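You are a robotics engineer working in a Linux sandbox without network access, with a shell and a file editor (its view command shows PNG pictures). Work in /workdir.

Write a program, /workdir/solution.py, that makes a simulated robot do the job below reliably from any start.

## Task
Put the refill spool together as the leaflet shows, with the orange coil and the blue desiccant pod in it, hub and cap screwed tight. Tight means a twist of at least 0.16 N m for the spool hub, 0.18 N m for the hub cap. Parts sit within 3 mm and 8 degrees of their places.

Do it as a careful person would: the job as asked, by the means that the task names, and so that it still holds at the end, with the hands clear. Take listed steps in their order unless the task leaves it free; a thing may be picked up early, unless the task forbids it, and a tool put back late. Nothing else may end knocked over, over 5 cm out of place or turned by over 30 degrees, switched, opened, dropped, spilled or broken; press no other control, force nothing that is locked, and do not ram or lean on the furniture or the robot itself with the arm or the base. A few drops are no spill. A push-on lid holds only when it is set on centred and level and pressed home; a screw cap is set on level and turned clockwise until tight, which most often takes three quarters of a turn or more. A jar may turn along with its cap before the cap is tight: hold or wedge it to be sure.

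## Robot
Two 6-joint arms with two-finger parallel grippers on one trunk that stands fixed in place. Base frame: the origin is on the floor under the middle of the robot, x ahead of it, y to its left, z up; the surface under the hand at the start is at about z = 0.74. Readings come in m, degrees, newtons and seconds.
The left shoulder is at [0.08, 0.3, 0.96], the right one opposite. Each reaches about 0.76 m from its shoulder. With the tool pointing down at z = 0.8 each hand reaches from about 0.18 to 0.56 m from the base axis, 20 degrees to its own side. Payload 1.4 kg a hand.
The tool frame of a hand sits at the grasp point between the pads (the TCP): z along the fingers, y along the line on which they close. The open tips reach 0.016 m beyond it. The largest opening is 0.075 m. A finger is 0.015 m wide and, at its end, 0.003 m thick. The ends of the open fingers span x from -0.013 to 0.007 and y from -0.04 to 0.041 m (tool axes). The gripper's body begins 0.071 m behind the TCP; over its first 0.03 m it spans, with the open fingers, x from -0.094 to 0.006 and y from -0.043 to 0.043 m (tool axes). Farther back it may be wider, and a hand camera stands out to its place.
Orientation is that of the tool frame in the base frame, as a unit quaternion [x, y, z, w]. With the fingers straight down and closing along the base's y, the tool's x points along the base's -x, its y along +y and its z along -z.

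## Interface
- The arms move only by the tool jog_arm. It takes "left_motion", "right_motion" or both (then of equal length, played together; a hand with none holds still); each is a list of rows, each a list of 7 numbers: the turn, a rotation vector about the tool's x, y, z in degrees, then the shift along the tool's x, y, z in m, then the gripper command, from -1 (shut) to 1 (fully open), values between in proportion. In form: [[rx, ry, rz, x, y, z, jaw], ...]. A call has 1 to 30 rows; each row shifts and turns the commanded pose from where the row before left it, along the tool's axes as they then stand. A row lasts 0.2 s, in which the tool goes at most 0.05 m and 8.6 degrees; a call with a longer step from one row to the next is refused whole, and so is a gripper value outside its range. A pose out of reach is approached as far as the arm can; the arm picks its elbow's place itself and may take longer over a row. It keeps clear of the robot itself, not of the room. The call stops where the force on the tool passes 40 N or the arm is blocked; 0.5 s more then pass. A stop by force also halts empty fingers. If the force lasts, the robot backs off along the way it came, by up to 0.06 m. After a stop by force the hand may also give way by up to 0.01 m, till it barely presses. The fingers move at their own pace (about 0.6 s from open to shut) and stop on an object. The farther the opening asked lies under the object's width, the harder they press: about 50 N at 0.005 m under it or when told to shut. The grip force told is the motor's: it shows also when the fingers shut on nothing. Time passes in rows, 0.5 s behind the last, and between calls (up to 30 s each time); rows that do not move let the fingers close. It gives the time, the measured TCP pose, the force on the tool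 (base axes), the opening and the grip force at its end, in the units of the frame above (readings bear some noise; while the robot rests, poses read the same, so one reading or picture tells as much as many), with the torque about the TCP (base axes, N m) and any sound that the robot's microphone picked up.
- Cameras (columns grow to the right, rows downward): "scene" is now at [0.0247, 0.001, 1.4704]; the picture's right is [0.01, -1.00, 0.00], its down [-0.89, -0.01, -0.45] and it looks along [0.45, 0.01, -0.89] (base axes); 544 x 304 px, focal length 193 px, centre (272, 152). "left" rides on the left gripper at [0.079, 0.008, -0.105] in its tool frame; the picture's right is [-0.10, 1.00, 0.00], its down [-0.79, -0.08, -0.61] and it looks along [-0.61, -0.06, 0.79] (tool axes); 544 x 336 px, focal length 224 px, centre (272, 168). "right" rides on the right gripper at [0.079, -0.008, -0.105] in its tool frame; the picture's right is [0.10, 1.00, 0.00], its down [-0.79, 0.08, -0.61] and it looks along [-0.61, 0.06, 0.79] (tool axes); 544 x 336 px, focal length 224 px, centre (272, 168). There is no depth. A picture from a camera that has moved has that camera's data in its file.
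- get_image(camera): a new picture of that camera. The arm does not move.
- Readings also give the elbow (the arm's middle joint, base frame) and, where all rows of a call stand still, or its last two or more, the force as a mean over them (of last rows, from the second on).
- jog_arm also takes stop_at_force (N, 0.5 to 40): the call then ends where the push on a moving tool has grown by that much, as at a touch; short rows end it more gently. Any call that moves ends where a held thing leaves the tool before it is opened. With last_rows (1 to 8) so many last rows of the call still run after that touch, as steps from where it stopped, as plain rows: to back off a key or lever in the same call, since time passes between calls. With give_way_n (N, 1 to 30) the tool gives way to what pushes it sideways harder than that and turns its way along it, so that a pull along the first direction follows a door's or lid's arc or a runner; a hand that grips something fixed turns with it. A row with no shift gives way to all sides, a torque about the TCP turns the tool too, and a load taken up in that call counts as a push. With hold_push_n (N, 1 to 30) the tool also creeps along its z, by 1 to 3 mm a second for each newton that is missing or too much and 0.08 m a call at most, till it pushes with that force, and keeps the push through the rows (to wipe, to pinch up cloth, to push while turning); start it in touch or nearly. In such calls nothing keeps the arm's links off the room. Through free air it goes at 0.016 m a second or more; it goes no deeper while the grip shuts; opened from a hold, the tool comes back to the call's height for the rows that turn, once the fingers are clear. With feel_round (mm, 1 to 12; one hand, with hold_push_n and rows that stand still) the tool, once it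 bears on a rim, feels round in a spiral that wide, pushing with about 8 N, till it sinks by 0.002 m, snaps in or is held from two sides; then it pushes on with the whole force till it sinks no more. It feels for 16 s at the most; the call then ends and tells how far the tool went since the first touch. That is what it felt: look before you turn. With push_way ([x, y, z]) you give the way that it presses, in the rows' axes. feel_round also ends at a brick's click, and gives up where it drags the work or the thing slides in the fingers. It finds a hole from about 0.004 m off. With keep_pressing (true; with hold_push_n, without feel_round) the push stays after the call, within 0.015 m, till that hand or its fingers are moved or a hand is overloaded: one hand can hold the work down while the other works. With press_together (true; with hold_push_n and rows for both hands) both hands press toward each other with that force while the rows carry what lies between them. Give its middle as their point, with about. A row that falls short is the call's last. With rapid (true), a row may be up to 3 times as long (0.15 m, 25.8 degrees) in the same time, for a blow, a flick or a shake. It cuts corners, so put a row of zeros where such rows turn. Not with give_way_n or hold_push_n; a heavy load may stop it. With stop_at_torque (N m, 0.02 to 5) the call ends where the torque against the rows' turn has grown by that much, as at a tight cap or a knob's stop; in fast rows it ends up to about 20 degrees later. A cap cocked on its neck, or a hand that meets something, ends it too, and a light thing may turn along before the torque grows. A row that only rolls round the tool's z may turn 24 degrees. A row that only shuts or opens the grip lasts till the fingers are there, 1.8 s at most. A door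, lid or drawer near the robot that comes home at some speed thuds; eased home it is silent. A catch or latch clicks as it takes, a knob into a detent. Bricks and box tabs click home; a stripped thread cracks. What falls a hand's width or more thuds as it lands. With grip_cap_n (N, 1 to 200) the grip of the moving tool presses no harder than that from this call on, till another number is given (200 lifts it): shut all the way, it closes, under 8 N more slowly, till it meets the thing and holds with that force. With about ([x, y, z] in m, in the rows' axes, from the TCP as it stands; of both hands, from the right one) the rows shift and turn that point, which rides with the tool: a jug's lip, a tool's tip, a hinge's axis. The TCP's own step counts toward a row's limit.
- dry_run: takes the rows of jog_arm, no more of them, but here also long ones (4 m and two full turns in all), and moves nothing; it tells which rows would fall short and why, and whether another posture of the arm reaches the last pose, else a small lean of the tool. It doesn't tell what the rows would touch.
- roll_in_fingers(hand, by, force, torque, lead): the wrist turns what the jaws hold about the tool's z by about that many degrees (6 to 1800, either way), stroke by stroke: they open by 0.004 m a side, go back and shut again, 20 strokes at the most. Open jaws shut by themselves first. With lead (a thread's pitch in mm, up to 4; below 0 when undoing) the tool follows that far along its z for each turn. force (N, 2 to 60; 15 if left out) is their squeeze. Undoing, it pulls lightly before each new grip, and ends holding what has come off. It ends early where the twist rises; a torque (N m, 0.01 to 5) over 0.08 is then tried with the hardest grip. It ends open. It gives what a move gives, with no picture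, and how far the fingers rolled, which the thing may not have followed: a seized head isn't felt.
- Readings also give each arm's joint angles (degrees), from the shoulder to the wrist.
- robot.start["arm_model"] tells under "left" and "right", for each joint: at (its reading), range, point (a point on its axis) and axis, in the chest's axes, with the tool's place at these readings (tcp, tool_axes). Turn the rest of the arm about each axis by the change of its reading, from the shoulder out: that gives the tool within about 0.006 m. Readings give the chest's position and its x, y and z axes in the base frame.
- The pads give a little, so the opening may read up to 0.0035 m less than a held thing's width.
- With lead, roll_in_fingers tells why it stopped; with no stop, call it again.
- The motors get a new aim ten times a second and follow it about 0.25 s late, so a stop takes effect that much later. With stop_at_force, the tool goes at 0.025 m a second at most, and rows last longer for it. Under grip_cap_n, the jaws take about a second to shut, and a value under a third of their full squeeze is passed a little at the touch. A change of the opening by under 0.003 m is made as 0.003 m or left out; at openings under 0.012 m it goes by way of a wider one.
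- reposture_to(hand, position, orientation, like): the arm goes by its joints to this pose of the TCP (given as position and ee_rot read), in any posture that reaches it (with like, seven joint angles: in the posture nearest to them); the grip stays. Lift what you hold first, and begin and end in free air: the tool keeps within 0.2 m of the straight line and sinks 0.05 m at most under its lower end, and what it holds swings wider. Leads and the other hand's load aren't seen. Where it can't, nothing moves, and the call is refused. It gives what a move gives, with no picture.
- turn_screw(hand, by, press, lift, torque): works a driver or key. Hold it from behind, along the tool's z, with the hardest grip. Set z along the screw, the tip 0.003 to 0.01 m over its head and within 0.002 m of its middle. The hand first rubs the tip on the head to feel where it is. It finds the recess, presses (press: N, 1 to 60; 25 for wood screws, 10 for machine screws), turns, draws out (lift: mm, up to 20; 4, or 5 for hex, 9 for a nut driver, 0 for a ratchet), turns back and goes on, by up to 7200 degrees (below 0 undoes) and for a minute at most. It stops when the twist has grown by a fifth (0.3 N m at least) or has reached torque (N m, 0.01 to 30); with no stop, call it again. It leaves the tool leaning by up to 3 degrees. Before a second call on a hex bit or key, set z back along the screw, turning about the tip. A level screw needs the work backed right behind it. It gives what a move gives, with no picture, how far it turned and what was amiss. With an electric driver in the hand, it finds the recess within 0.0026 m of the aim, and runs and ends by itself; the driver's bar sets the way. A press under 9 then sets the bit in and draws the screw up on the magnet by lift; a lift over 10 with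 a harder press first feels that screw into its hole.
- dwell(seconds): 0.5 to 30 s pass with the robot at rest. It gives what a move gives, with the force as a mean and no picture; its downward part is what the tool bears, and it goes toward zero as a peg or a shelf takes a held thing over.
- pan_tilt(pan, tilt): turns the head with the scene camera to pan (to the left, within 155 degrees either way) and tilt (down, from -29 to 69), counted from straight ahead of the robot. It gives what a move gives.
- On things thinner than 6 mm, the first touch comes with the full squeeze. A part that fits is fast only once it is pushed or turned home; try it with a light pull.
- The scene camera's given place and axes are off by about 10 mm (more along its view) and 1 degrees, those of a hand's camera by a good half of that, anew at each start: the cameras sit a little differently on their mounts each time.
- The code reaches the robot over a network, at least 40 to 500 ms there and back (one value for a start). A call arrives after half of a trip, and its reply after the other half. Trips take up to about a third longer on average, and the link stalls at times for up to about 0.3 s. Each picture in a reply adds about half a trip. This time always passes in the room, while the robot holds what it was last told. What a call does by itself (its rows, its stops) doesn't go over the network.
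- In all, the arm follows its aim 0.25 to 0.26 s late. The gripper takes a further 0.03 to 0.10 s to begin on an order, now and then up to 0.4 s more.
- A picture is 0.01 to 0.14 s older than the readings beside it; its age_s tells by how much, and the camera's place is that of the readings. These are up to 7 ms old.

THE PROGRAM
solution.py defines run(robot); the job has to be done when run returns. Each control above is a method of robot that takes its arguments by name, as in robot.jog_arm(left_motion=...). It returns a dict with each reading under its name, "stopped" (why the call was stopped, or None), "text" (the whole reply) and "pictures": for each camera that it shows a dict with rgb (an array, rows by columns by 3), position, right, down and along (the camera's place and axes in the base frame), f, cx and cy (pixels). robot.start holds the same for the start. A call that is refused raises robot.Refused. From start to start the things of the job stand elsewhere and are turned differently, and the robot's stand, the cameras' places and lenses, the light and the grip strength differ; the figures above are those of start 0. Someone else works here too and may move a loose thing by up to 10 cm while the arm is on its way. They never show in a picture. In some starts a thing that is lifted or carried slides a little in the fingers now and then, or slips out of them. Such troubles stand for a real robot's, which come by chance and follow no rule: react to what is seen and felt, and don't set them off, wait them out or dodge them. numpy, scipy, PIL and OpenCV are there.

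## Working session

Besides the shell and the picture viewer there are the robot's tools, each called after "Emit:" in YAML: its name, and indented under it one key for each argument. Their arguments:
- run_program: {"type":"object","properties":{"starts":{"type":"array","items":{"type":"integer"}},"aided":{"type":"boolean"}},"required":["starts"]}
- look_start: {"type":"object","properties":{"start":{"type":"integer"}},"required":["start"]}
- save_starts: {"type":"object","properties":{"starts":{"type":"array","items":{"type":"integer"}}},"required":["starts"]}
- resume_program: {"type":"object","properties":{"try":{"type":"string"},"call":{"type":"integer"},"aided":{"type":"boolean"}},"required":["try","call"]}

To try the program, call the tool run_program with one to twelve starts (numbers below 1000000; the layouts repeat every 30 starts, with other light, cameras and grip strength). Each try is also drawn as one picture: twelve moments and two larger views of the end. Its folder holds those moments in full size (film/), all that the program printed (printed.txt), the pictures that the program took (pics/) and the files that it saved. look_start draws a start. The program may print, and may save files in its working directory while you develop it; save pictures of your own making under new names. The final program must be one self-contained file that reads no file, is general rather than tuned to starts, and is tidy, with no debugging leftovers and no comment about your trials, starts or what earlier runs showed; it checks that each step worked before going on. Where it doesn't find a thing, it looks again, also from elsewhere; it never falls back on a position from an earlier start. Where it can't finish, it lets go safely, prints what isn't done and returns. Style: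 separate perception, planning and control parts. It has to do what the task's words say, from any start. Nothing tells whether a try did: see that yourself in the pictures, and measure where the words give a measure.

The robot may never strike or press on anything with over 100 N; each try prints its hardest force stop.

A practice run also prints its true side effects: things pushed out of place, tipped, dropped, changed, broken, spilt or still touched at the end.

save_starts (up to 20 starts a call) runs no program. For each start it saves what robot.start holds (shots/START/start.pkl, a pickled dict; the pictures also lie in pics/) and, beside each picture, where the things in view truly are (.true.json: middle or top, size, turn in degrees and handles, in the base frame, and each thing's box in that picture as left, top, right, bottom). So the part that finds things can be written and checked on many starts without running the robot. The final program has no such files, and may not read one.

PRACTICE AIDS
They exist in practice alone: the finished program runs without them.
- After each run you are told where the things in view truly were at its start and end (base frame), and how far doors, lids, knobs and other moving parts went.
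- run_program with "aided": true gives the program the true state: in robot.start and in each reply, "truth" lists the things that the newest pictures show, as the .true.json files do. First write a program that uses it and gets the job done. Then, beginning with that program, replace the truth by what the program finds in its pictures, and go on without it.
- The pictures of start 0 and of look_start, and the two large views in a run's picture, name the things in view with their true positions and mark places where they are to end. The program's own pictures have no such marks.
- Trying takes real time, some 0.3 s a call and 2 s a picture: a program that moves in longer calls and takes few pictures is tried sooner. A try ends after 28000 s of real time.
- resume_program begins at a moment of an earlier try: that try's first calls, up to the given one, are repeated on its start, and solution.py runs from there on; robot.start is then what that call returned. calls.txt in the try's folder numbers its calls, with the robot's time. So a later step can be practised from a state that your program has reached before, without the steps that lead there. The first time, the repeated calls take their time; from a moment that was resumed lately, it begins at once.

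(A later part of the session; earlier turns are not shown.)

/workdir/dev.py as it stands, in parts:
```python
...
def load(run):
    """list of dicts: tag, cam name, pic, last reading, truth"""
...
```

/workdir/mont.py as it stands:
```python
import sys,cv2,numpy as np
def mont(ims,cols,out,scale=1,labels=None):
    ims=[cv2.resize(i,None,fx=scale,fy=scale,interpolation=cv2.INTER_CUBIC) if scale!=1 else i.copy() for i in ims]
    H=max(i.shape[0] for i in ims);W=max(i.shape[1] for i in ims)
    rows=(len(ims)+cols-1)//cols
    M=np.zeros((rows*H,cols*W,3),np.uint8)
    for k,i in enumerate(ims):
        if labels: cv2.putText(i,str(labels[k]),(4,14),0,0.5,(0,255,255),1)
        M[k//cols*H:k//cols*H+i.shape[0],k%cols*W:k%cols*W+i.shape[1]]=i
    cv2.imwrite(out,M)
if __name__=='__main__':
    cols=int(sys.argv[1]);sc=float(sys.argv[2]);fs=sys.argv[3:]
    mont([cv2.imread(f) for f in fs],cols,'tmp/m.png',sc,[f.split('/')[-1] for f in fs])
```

Emit:
run_program:
  starts: [36,37,38,39,40,41,42,43,44,45,46,47]
  aided: true

```text
start 36: the program ran to its end; ended at 115 s after 49 calls; force stops 0; side effects: none; picture: runs/009_start36/film.png
truly, at the start (base frame, m): spool base middle [0.368, 0.041, 0.748], turned -78.0 degrees; filament coil middle [0.5, 0.227, 0.757], turned 124.0 degrees; desiccant pod middle [0.561, -0.015, 0.765], turned 24.0 degrees; top flange middle [0.495, -0.186, 0.746], turned 118.0 degrees; spool hub middle [0.329, 0.187, 0.76], turned -38.0 degrees; hub cap middle [0.516, -0.378, 0.75], turned -15.0 degrees
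truly, at the end (base frame, m): spool base middle [0.368, 0.041, 0.748], turned -78.0 degrees; filament coil middle [0.5, 0.227, 0.757], turned 124.0 degrees; desiccant pod middle [0.561, -0.015, 0.765], turned 24.0 degrees; top flange middle [0.495, -0.186, 0.746], turned 118.0 degrees; spool hub middle [0.329, 0.187, 0.76], turned -38.0 degrees; hub cap middle [0.516, -0.378, 0.75], turned -15.0 degrees

start 37: the program ran to its end; ended at 140 s after 53 calls; force stops 0; side effects: none; picture: runs/009_start37/film.png
truly, at the start (base frame, m): spool base middle [0.509, -0.065, 0.748], turned 38.0 degrees; filament coil middle [0.54, 0.208, 0.757], turned -51.0 degrees; desiccant pod middle [0.439, -0.191, 0.765], turned -163.0 degrees; top flange middle [0.423, -0.315, 0.746], turned 73.0 degrees; spool hub middle [0.385, 0.082, 0.76], turned 55.0 degrees; hub cap middle [0.366, -0.046, 0.75], turned 114.0 degrees; spool leaflet middle [0.743, -0.135, 0.873], turned -90.0 degrees
truly, at the end (base frame, m): spool base middle [0.509, -0.065, 0.748], turned 38.0 degrees; filament coil middle [0.54, 0.208, 0.757], turned -51.0 degrees; desiccant pod middle [0.439, -0.191, 0.765], turned -163.0 degrees; top flange middle [0.423, -0.315, 0.746], turned 73.0 degrees; spool hub middle [0.385, 0.082, 0.76], turned 55.0 degrees; hub cap middle [0.366, -0.046, 0.75], turned 114.0 degrees

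start 38: the program ran to its end; ended at 117 s after 49 calls; force stops 0; side effects: none; picture: runs/009_start38/film.png
truly, at the start (base frame, m): spool base middle [0.31, -0.01, 0.748], turned 97.0 degrees; filament coil middle [0.493, 0.02, 0.757], turned -31.0 degrees; desiccant pod middle [0.375, -0.15, 0.765], turned 54.0 degrees; top flange middle [0.528, -0.233, 0.746], turned 77.0 degrees; spool hub middle [0.368, 0.231, 0.76], turned -74.0 degrees; hub cap middle [0.338, -0.226, 0.75], turned 55.0 degrees
truly, at the end (base frame, m): spool base middle [0.31, -0.01, 0.748], turned 97.0 degrees; filament coil middle [0.493, 0.02, 0.757], turned -31.0 degrees; desiccant pod middle [0.375, -0.15, 0.765], turned 54.0 degrees; top flange middle [0.528, -0.233, 0.746], turned 77.0 degrees; spool hub middle [0.368, 0.231, 0.76], turned -74.0 degrees; hub cap middle [0.338, -0.226, 0.75], turned 55.0 degrees

start 39: the program ran to its end; ended at 111 s after 48 calls; force stops 0; side effects: none; picture: runs/009_start39/film.png
truly, at the start (base frame, m): spool base middle [0.574, 0.053, 0.748], turned 5.0 degrees; filament coil middle [0.6, 0.239, 0.757], turned -22.0 degrees; desiccant pod middle [0.478, -0.297, 0.765], turned -94.0 degrees; top flange middle [0.543, -0.146, 0.746], turned 173.0 degrees; spool hub middle [0.377, 0.214, 0.76], turned -165.0 degrees; hub cap middle [0.373, 0.114, 0.75], turned 5.0 degrees
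truly, at the end (base frame, m): spool base middle [0.574, 0.053, 0.748], turned 5.0 degrees; filament coil middle [0.6, 0.239, 0.757], turned -22.0 degrees; desiccant pod middle [0.478, -0.297, 0.765], turned -94.0 degrees; top flange middle [0.543, -0.146, 0.746], turned 173.0 degrees; spool hub middle [0.377, 0.214, 0.76], turned -165.0 degrees; hub cap middle [0.373, 0.114, 0.75], turned 5.0 degrees

start 40: the program ran to its end; ended at 113 s after 53 calls; force stops 0; side effects: none; picture: runs/009_start40/film.png
truly, at the start (base frame, m): spool base middle [0.435, -0.011, 0.748], turned 40.0 degrees; filament coil middle [0.513, 0.293, 0.757], turned 4.0 degrees; desiccant pod middle [0.628, -0.111, 0.765], turned 70.0 degrees; top flange middle [0.495, -0.257, 0.746], turned -123.0 degrees; spool hub middle [0.487, 0.122, 0.76], turned 13.0 degrees; hub cap middle [0.351, -0.208, 0.75], turned -4.0 degrees
truly, at the end (base frame, m): spool base middle [0.435, -0.011, 0.748], turned 40.0 degrees; filament coil middle [0.513, 0.293, 0.757], turned 4.0 degrees; desiccant pod middle [0.628, -0.111, 0.765], turned 70.0 degrees; top flange middle [0.495, -0.257, 0.746], turned -123.0 degrees; spool hub middle [0.487, 0.122, 0.76], turned 13.0 degrees; hub cap middle [0.351, -0.208, 0.75], turned -4.0 degrees

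start 41: the program ran to its end; ended at 123 s after 49 calls; force stops 0; side effects: none; picture: runs/009_start41/film.png
truly, at the start (base frame, m): spool base middle [0.529, 0.038, 0.748], turned -157.0 degrees; filament coil middle [0.622, 0.221, 0.757], turned 80.0 degrees; desiccant pod middle [0.408, 0.013, 0.765], turned 174.0 degrees; top flange middle [0.554, -0.246, 0.746], turned -103.0 degrees; spool hub middle [0.401, 0.219, 0.76], turned 152.0 degrees; hub cap middle [0.519, -0.11, 0.75], turned 104.0 degrees
truly, at the end (base frame, m): spool base middle [0.529, 0.038, 0.748], turned -157.0 degrees; filament coil middle [0.622, 0.221, 0.757], turned 80.0 degrees; desiccant pod middle [0.408, 0.013, 0.765], turned 174.0 degrees; top flange middle [0.554, -0.246, 0.746], turned -103.0 degrees; spool hub middle [0.401, 0.219, 0.76], turned 152.0 degrees; hub cap middle [0.519, -0.11, 0.75], turned 104.0 degrees

start 42: the program ran to its end; ended at 102 s after 48 calls; force stops 0; side effects: none; picture: runs/009_start42/film.png
truly, at the start (base frame, m): spool base middle [0.497, 0.051, 0.748], turned -126.0 degrees; filament coil middle [0.564, 0.28, 0.757], turned 148.0 degrees; desiccant pod middle [0.434, 0.194, 0.765], turned -178.0 degrees; top flange middle [0.588, -0.266, 0.746], turned 174.0 degrees; spool hub middle [0.368, 0.245, 0.76], turned 84.0 degrees; hub cap middle [0.6, -0.107, 0.75], turned 26.0 degrees
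truly, at the end (base frame, m): spool base middle [0.497, 0.051, 0.748], turned -126.0 degrees; filament coil middle [0.564, 0.28, 0.757], turned 148.0 degrees; desiccant pod middle [0.434, 0.194, 0.765], turned -178.0 degrees; top flange middle [0.588, -0.266, 0.746], turned 174.0 degrees; spool hub middle [0.368, 0.245, 0.76], turned 84.0 degrees; hub cap middle [0.6, -0.107, 0.75], turned 26.0 degrees

start 43: the program ran to its end; ended at 116 s after 52 calls; force stops 0; side effects: none; picture: runs/009_start43/film.png
truly, at the start (base frame, m): spool base middle [0.513, -0.211, 0.748], turned -66.0 degrees; filament coil middle [0.511, 0.032, 0.757], turned -92.0 degrees; desiccant pod middle [0.377, -0.401, 0.765], turned -166.0 degrees; top flange middle [0.549, -0.403, 0.746], turned -89.0 degrees; spool hub middle [0.392, -0.026, 0.76], turned -124.0 degrees; hub cap middle [0.374, -0.142, 0.75], turned 65.0 degrees
truly, at the end (base frame, m): spool base middle [0.513, -0.211, 0.748], turned -66.0 degrees; filament coil middle [0.511, 0.032, 0.757], turned -92.0 degrees; desiccant pod middle [0.377, -0.401, 0.765], turned -166.0 degrees; top flange middle [0.549, -0.403, 0.746], turned -89.0 degrees; spool hub middle [0.392, -0.026, 0.76], turned -124.0 degrees; hub cap middle [0.374, -0.142, 0.75], turned 65.0 degrees

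start 44: the program ran to its end; ended at 125 s after 49 calls; force stops 0; side effects: none; picture: runs/009_start44/film.png
truly, at the start (base frame, m): spool base middle [0.52, 0.052, 0.748], turned -92.0 degrees; filament coil middle [0.51, 0.318, 0.757], turned 6.0 degrees; desiccant pod middle [0.425, -0.058, 0.765], turned 132.0 degrees; top flange middle [0.458, -0.186, 0.746], turned -89.0 degrees; spool hub middle [0.365, 0.2, 0.76], turned -177.0 degrees; hub cap middle [0.633, -0.322, 0.75], turned -37.0 degrees
truly, at the end (base frame, m): spool base middle [0.52, 0.052, 0.748], turned -92.0 degrees; filament coil middle [0.51, 0.318, 0.757], turned 6.0 degrees; desiccant pod middle [0.425, -0.058, 0.765], turned 132.0 degrees; top flange middle [0.458, -0.186, 0.746], turned -89.0 degrees; spool hub middle [0.365, 0.2, 0.76], turned -177.0 degrees; hub cap middle [0.633, -0.322, 0.75], turned -37.0 degrees

start 45: the program ran to its end; ended at 121 s after 49 calls; force stops 0; side effects: none; picture: runs/009_start45/film.png
truly, at the start (base frame, m): spool base middle [0.502, -0.133, 0.748], turned -6.0 degrees; filament coil middle [0.572, 0.246, 0.757], turned 111.0 degrees; desiccant pod middle [0.522, 0.053, 0.765], turned -2.0 degrees; top flange middle [0.455, -0.377, 0.746], turned 126.0 degrees; spool hub middle [0.369, 0.221, 0.76], turned 101.0 degrees; hub cap middle [0.352, -0.063, 0.75], turned -17.0 degrees
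truly, at the end (base frame, m): spool base middle [0.502, -0.133, 0.748], turned -6.0 degrees; filament coil middle [0.572, 0.246, 0.757], turned 111.0 degrees; desiccant pod middle [0.522, 0.053, 0.765], turned -2.0 degrees; top flange middle [0.455, -0.377, 0.746], turned 126.0 degrees; spool hub middle [0.369, 0.221, 0.76], turned 101.0 degrees; hub cap middle [0.352, -0.063, 0.75], turned -17.0 degrees

start 46: the program ran to its end; ended at 110 s after 49 calls; force stops 0; side effects: none; picture: runs/009_start46/film.png
truly, at the start (base frame, m): spool base middle [0.362, 0.164, 0.748], turned -128.0 degrees; filament coil middle [0.566, 0.245, 0.757], turned -48.0 degrees; desiccant pod middle [0.385, 0.029, 0.765], turned -74.0 degrees; top flange middle [0.488, -0.304, 0.746], turned -52.0 degrees; spool hub middle [0.449, 0.42, 0.76], turned -27.0 degrees; hub cap middle [0.533, 0.085, 0.75], turned 136.0 degrees
truly, at the end (base frame, m): spool base middle [0.362, 0.164, 0.748], turned -128.0 degrees; filament coil middle [0.566, 0.245, 0.757], turned -48.0 degrees; desiccant pod middle [0.385, 0.029, 0.765], turned -74.0 degrees; top flange middle [0.488, -0.304, 0.746], turned -52.0 degrees; spool hub middle [0.449, 0.42, 0.76], turned -27.0 degrees; hub cap middle [0.533, 0.085, 0.75], turned 136.0 degrees

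start 47: the program ran to its end; ended at 109 s after 53 calls; force stops 0; side effects: none; picture: runs/009_start47/film.png
truly, at the start (base frame, m): spool base middle [0.569, -0.11, 0.748], turned 22.0 degrees; filament coil middle [0.576, 0.188, 0.757], turned -156.0 degrees; desiccant pod middle [0.411, -0.205, 0.765], turned 102.0 degrees; top flange middle [0.621, -0.303, 0.746], turned -102.0 degrees; spool hub middle [0.4, -0.092, 0.76], turned 98.0 degrees; hub cap middle [0.468, -0.452, 0.75], turned -166.0 degrees
truly, at the end (base frame, m): spool base middle [0.569, -0.11, 0.748], turned 22.0 degrees; filament coil middle [0.576, 0.188, 0.757], turned -156.0 degrees; desiccant pod middle [0.411, -0.205, 0.765], turned 102.0 degrees; top flange middle [0.621, -0.303, 0.746], turned -102.0 degrees; spool hub middle [0.4, -0.092, 0.76], turned 98.0 degrees; hub cap middle [0.468, -0.452, 0.75], turned -166.0 degrees
```

Emit:
run_program:
  starts: [48,49,50,51,52,53,54,55,56,57,58,59]
  aided: true

```text
start 48: the program ran to its end; ended at 111 s after 52 calls; force stops 0; side effects: none; picture: runs/010_start48/film.png
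truly, at the start (base frame, m): spool base middle [0.592, -0.142, 0.748], turned -177.0 degrees; filament coil middle [0.523, 0.083, 0.757], turned 95.0 degrees; desiccant pod middle [0.492, -0.363, 0.765], turned -87.0 degrees; top flange middle [0.351, -0.199, 0.746], turned 89.0 degrees; spool hub middle [0.385, 0.094, 0.76], turned 60.0 degrees; hub cap middle [0.508, -0.479, 0.75], turned -78.0 degrees
truly, at the end (base frame, m): spool base middle [0.592, -0.142, 0.748], turned -177.0 degrees; filament coil middle [0.523, 0.083, 0.757], turned 95.0 degrees; desiccant pod middle [0.492, -0.363, 0.765], turned -87.0 degrees; top flange middle [0.351, -0.199, 0.746], turned 89.0 degrees; spool hub middle [0.385, 0.094, 0.76], turned 60.0 degrees; hub cap middle [0.508, -0.479, 0.75], turned -78.0 degrees

start 49: the program ran to its end; ended at 116 s after 52 calls; force stops 0; side effects: none; picture: runs/010_start49/film.png
truly, at the start (base frame, m): spool base middle [0.508, -0.076, 0.748], turned 3.0 degrees; filament coil middle [0.472, 0.25, 0.757], turned 30.0 degrees; desiccant pod middle [0.344, -0.15, 0.765], turned -90.0 degrees; top flange middle [0.468, -0.261, 0.746], turned -110.0 degrees; spool hub middle [0.285, 0.094, 0.76], turned -14.0 degrees; hub cap middle [0.375, 0.055, 0.75], turned -51.0 degrees; spool leaflet middle [0.727, -0.076, 0.873], turned -87.0 degrees
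truly, at the end (base frame, m): spool base middle [0.508, -0.076, 0.748], turned 3.0 degrees; filament coil middle [0.472, 0.25, 0.757], turned 30.0 degrees; desiccant pod middle [0.344, -0.15, 0.765], turned -90.0 degrees; top flange middle [0.468, -0.261, 0.746], turned -110.0 degrees; spool hub middle [0.285, 0.094, 0.76], turned -14.0 degrees; hub cap middle [0.375, 0.055, 0.75], turned -51.0 degrees

start 50: the program ran to its end; ended at 108 s after 48 calls; force stops 0; side effects: none; picture: runs/010_start50/film.png
truly, at the start (base frame, m): spool base middle [0.458, 0.056, 0.748], turned -75.0 degrees; filament coil middle [0.349, 0.24, 0.757], turned 79.0 degrees; desiccant pod middle [0.296, -0.036, 0.765], turned -17.0 degrees; top flange middle [0.467, -0.158, 0.746], turned -142.0 degrees; spool hub middle [0.421, 0.356, 0.76], turned -61.0 degrees; hub cap middle [0.271, -0.177, 0.75], turned 80.0 degrees
truly, at the end (base frame, m): spool base middle [0.458, 0.056, 0.748], turned -75.0 degrees; filament coil middle [0.349, 0.24, 0.757], turned 79.0 degrees; desiccant pod middle [0.296, -0.036, 0.765], turned -17.0 degrees; top flange middle [0.467, -0.158, 0.746], turned -142.0 degrees; spool hub middle [0.421, 0.356, 0.76], turned -61.0 degrees; hub cap middle [0.271, -0.177, 0.75], turned 80.0 degrees

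start 51: the program ran to its end; ended at 115 s after 48 calls; force stops 0; side effects: none; picture: runs/010_start51/film.png
truly, at the start (base frame, m): spool base middle [0.479, -0.113, 0.748], turned 172.0 degrees; filament coil middle [0.444, 0.058, 0.757], turned 11.0 degrees; desiccant pod middle [0.467, -0.297, 0.765], turned 54.0 degrees; top flange middle [0.537, -0.47, 0.746], turned -162.0 degrees; spool hub middle [0.47, 0.185, 0.76], turned 59.0 degrees; hub cap middle [0.367, -0.316, 0.75], turned -6.0 degrees
truly, at the end (base frame, m): spool base middle [0.479, -0.113, 0.748], turned 172.0 degrees; filament coil middle [0.444, 0.058, 0.757], turned 11.0 degrees; desiccant pod middle [0.467, -0.297, 0.765], turned 54.0 degrees; top flange middle [0.537, -0.47, 0.746], turned -162.0 degrees; spool hub middle [0.47, 0.185, 0.76], turned 59.0 degrees; hub cap middle [0.367, -0.316, 0.75], turned -6.0 degrees

start 52: the program ran to its end; ended at 120 s after 49 calls; force stops 0; side effects: none; picture: runs/010_start52/film.png
truly, at the start (base frame, m): spool base middle [0.524, 0.007, 0.748], turned 153.0 degrees; filament coil middle [0.372, 0.208, 0.757], turned -34.0 degrees; desiccant pod middle [0.391, -0.107, 0.765], turned -146.0 degrees; top flange middle [0.537, -0.216, 0.746], turned 79.0 degrees; spool hub middle [0.511, 0.203, 0.76], turned -153.0 degrees; hub cap middle [0.33, 0.012, 0.75], turned 115.0 degrees
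truly, at the end (base frame, m): spool base middle [0.524, 0.007, 0.748], turned 153.0 degrees; filament coil middle [0.372, 0.208, 0.757], turned -34.0 degrees; desiccant pod middle [0.391, -0.107, 0.765], turned -146.0 degrees; top flange middle [0.537, -0.216, 0.746], turned 79.0 degrees; spool hub middle [0.511, 0.203, 0.76], turned -153.0 degrees; hub cap middle [0.33, 0.012, 0.75], turned 115.0 degrees

start 53: the program ran to its end; ended at 129 s after 53 calls; force stops 0; side effects: none; picture: runs/010_start53/film.png
truly, at the start (base frame, m): spool base middle [0.533, 0.164, 0.748], turned 90.0 degrees; filament coil middle [0.358, 0.226, 0.757], turned 143.0 degrees; desiccant pod middle [0.29, -0.14, 0.765], turned -145.0 degrees; top flange middle [0.532, -0.22, 0.746], turned -17.0 degrees; spool hub middle [0.405, 0.035, 0.76], turned -103.0 degrees; hub cap middle [0.367, -0.075, 0.75], turned 19.0 degrees
truly, at the end (base frame, m): spool base middle [0.533, 0.164, 0.748], turned 90.0 degrees; filament coil middle [0.358, 0.226, 0.757], turned 143.0 degrees; desiccant pod middle [0.29, -0.14, 0.765], turned -145.0 degrees; top flange middle [0.532, -0.22, 0.746], turned -17.0 degrees; spool hub middle [0.405, 0.035, 0.76], turned -103.0 degrees; hub cap middle [0.367, -0.075, 0.75], turned 19.0 degrees

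start 54: the program ran to its end; ended at 121 s after 50 calls; force stops 0; side effects: none; picture: runs/010_start54/film.png
truly, at the start (base frame, m): spool base middle [0.558, 0.106, 0.748], turned 135.0 degrees; filament coil middle [0.615, 0.382, 0.757], turned -68.0 degrees; desiccant pod middle [0.535, -0.055, 0.765], turned 27.0 degrees; top flange middle [0.532, -0.185, 0.746], turned 172.0 degrees; spool hub middle [0.404, 0.208, 0.76], turned -15.0 degrees; hub cap middle [0.399, -0.199, 0.75], turned 152.0 degrees
truly, at the end (base frame, m): spool base middle [0.558, 0.106, 0.748], turned 135.0 degrees; filament coil middle [0.615, 0.382, 0.757], turned -68.0 degrees; desiccant pod middle [0.535, -0.055, 0.765], turned 27.0 degrees; top flange middle [0.532, -0.185, 0.746], turned 172.0 degrees; spool hub middle [0.404, 0.208, 0.76], turned -15.0 degrees; hub cap middle [0.399, -0.199, 0.75], turned 152.0 degrees

start 55: the program ran to its end; ended at 127 s after 52 calls; force stops 0; side effects: none; picture: runs/010_start55/film.png
truly, at the start (base frame, m): spool base middle [0.409, 0.038, 0.748], turned -78.0 degrees; filament coil middle [0.592, -0.005, 0.757], turned -55.0 degrees; desiccant pod middle [0.439, -0.302, 0.765], turned -19.0 degrees; top flange middle [0.586, -0.27, 0.746], turned -157.0 degrees; spool hub middle [0.411, 0.175, 0.76], turned 42.0 degrees; hub cap middle [0.393, -0.422, 0.75], turned -82.0 degrees
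truly, at the end (base frame, m): spool base middle [0.409, 0.038, 0.748], turned -78.0 degrees; filament coil middle [0.592, -0.005, 0.757], turned -55.0 degrees; desiccant pod middle [0.439, -0.302, 0.765], turned -19.0 degrees; top flange middle [0.586, -0.27, 0.746], turned -157.0 degrees; spool hub middle [0.411, 0.175, 0.76], turned 42.0 degrees; hub cap middle [0.393, -0.422, 0.75], turned -82.0 degrees

start 56: the program ran to its end; ended at 125 s after 52 calls; force stops 0; side effects: none; picture: runs/010_start56/film.png
truly, at the start (base frame, m): spool base middle [0.502, -0.041, 0.748], turned 110.0 degrees; filament coil middle [0.339, 0.017, 0.757], turned -90.0 degrees; desiccant pod middle [0.325, -0.474, 0.765], turned 151.0 degrees; top flange middle [0.433, -0.34, 0.746], turned -111.0 degrees; spool hub middle [0.338, -0.166, 0.76], turned -3.0 degrees; hub cap middle [0.548, -0.202, 0.75], turned 130.0 degrees
truly, at the end (base frame, m): spool base middle [0.502, -0.041, 0.748], turned 110.0 degrees; filament coil middle [0.339, 0.017, 0.757], turned -90.0 degrees; desiccant pod middle [0.325, -0.474, 0.765], turned 151.0 degrees; top flange middle [0.433, -0.34, 0.746], turned -111.0 degrees; spool hub middle [0.338, -0.166, 0.76], turned -3.0 degrees; hub cap middle [0.548, -0.202, 0.75], turned 130.0 degrees

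start 57: the program ran to its end; ended at 129 s after 52 calls; force stops 0; side effects: none; picture: runs/010_start57/film.png
truly, at the start (base frame, m): spool base middle [0.526, -0.034, 0.748], turned -2.0 degrees; filament coil middle [0.382, 0.328, 0.757], turned -141.0 degrees; desiccant pod middle [0.384, -0.12, 0.765], turned -19.0 degrees; top flange middle [0.436, -0.274, 0.746], turned -39.0 degrees; spool hub middle [0.397, 0.182, 0.76], turned 91.0 degrees; hub cap middle [0.314, 0.008, 0.75], turned -50.0 degrees; spool leaflet middle [0.713, 0.038, 0.873], turned -90.0 degrees
truly, at the end (base frame, m): spool base middle [0.526, -0.034, 0.748], turned -2.0 degrees; filament coil middle [0.382, 0.328, 0.757], turned -141.0 degrees; desiccant pod middle [0.384, -0.12, 0.765], turned -19.0 degrees; top flange middle [0.436, -0.274, 0.746], turned -39.0 degrees; spool hub middle [0.397, 0.182, 0.76], turned 91.0 degrees; hub cap middle [0.314, 0.008, 0.75], turned -50.0 degrees

start 58: the program ran to its end; ended at 102 s after 48 calls; force stops 0; side effects: none; picture: runs/010_start58/film.png
truly, at the start (base frame, m): spool base middle [0.644, -0.174, 0.748], turned -168.0 degrees; filament coil middle [0.587, 0.09, 0.757], turned -93.0 degrees; desiccant pod middle [0.508, -0.18, 0.765], turned 35.0 degrees; top flange middle [0.576, -0.392, 0.746], turned -127.0 degrees; spool hub middle [0.531, 0.233, 0.76], turned -135.0 degrees; hub cap middle [0.452, -0.1, 0.75], turned -29.0 degrees
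truly, at the end (base frame, m): spool base middle [0.644, -0.174, 0.748], turned -168.0 degrees; filament coil middle [0.587, 0.09, 0.757], turned -93.0 degrees; desiccant pod middle [0.508, -0.18, 0.765], turned 35.0 degrees; top flange middle [0.576, -0.392, 0.746], turned -127.0 degrees; spool hub middle [0.531, 0.233, 0.76], turned -135.0 degrees; hub cap middle [0.452, -0.1, 0.75], turned -29.0 degrees

start 59: the program ran to its end; ended at 113 s after 52 calls; force stops 0; side effects: none; picture: runs/010_start59/film.png
truly, at the start (base frame, m): spool base middle [0.457, -0.135, 0.748], turned -159.0 degrees; filament coil middle [0.521, 0.082, 0.757], turned 133.0 degrees; desiccant pod middle [0.613, -0.058, 0.765], turned 107.0 degrees; top flange middle [0.613, -0.402, 0.746], turned 33.0 degrees; spool hub middle [0.372, 0.049, 0.76], turned -88.0 degrees; hub cap middle [0.393, -0.465, 0.75], turned 140.0 degrees
truly, at the end (base frame, m): spool base middle [0.457, -0.135, 0.748], turned -159.0 degrees; filament coil middle [0.521, 0.082, 0.757], turned 133.0 degrees; desiccant pod middle [0.613, -0.058, 0.765], turned 107.0 degrees; top flange middle [0.613, -0.402, 0.746], turned 33.0 degrees; spool hub middle [0.372, 0.049, 0.76], turned -88.0 degrees; hub cap middle [0.393, -0.465, 0.75], turned 140.0 degrees
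```

```bash
cd /workdir && cat > d2.py <<'EOF'
import pickle,glob,sys,os
for f in sorted(glob.glob('src/[a-e]_*.py')): exec(compile(open(f).read(),f,'exec'))
from mont import mont
np.set_printoptions(precision=4, suppress=True, linewidth=200)
SHORT={'spool base':'base','filament coil':'coil','desiccant pod':'pod','top flange':'flange','spool hub':'hub','hub cap':'cap'}
def rundir(st,n=None): return sorted(glob.glob(f'runs/{n or "*"}_start{st}'))[0 if n is None else -1]
def pics(d):
    log=pickle.load(open(d+'/log.pkl','rb'));last=log[0][2];truth={};out=[]
    for i,(name,kw,r) in enumerate(log):
        if 'left_position' in r: last=r
        for t in r.get('truth') or []: truth[SHORT.get(t['name'],t['name'])]=t
        if name=='get_image':
            for c,p in r['pictures'].items(): out.append(dict(i=i,cam=c,pic=p,rd=last,truth=dict(truth)))
    return log[0][2],out
def bgr(p): return np.ascontiguousarray(p['rgb'][...,::-1])
EOF
python3 - <<'EOF'
from d2 import *
ims=[]
for st in range(30,60):
    s,P=pics(rundir(st)); ims.append(bgr(P[0]['pic'])[10:230,110:434])
mont(ims,6,'tmp/m.png',1,list(range(30,60)))
EOF
```

```text
(no output)
```

View /workdir/tmp/m.png

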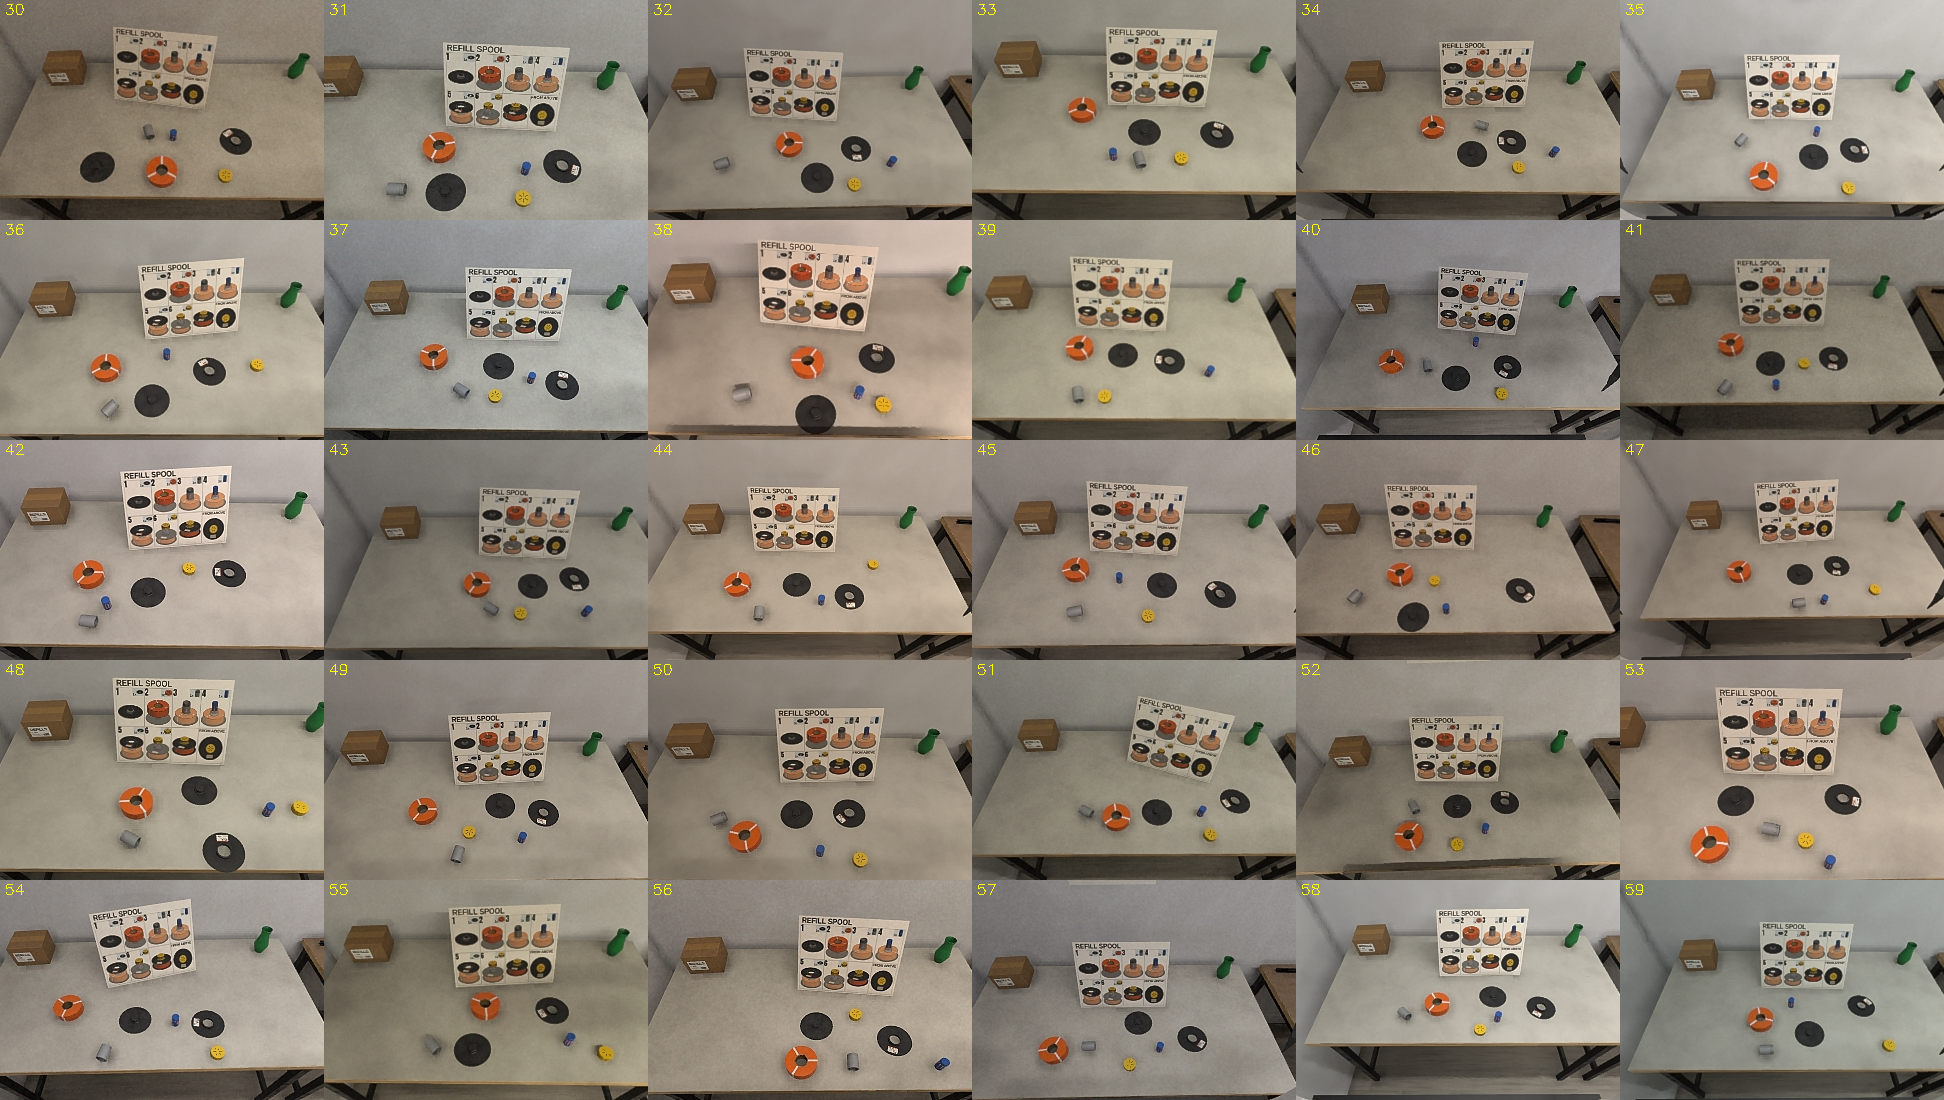

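```bash
cd /workdir && python3 - <<'EOF'
from d2 import *
import collections
ims=[];S=collections.defaultdict(list);fs=[]
for st in range(30,60):
    s,P=pics(rundir(st)); fs.append((round(P[0]['pic']['f']),round(P[1]['pic']['f'],1),round(P[-1]['pic']['f'],1)))
    done=False
    for p in P[2:]:
        pic=p['pic'];im=pic['rgb'].astype(np.float32)
        top=im[:150].reshape(-1,3);lum=top.sum(1);sat=np.ptp(top,axis=1)/(top.max(1)+1)
        w=np.median(top[(lum>np.median(lum))&(sat<.3)],0);rel=im/w
        Rc=np.c_[pic['right'],pic['down'],pic['along']]
        t=p['truth']['hub'];Y=(np.array(t['centre'])-pic['position'])@Rc
        u=224*Y[:2]/Y[2]+[272,168]
        if not done and Y[2]<.3 and abs(u[0]-272)<60 and 40<u[1]<140 and st%2==0:
            x,y=u.astype(int);y=max(y,70);b=cv2.GaussianBlur(rel,(0,0),1)
            bl=(b[...,2]-b[...,0])/(b[...,2]+b[...,0]+.1)
            ims.append(np.vstack([(np.clip(rel*160,0,255))[y-70:y+70,x-70:x+70,::-1].astype(np.uint8),np.repeat(np.clip(128+bl*1200,0,255)[y-70:y+70,x-70:x+70,None],3,2).astype(np.uint8)]));done=True
print(fs)
mont(ims,8,'tmp/m.png',1.5)
EOF
```

```text
[(216, 224.4, 224.4), (245, 224.4, 224.4), (198, 224.4, 224.4), (231, 224.4, 224.4), (195, 224.4, 224.4), (192, 224.4, 224.4), (215, 224.4, 224.4), (209, 224.4, 224.4), (244, 224.4, 224.4), (211, 224.4, 224.4), (183, 224.4, 224.4), (203, 224.4, 224.4), (233, 224.4, 224.4), (206, 224.4, 224.4), (189, 224.4, 224.4), (199, 224.4, 224.4), (190, 224.4, 224.4), (183, 224.4, 224.4), (252, 224.4, 224.4), (197, 224.4, 224.4), (206, 224.4, 224.4), (198, 224.4, 224.4), (188, 224.4, 224.4), (245, 224.4, 224.4), (217, 224.4, 224.4), (226, 224.4, 224.4), (215, 224.4, 224.4), (190, 224.4, 224.4), (195, 224.4, 224.4), (193, 224.4, 224.4)]
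```

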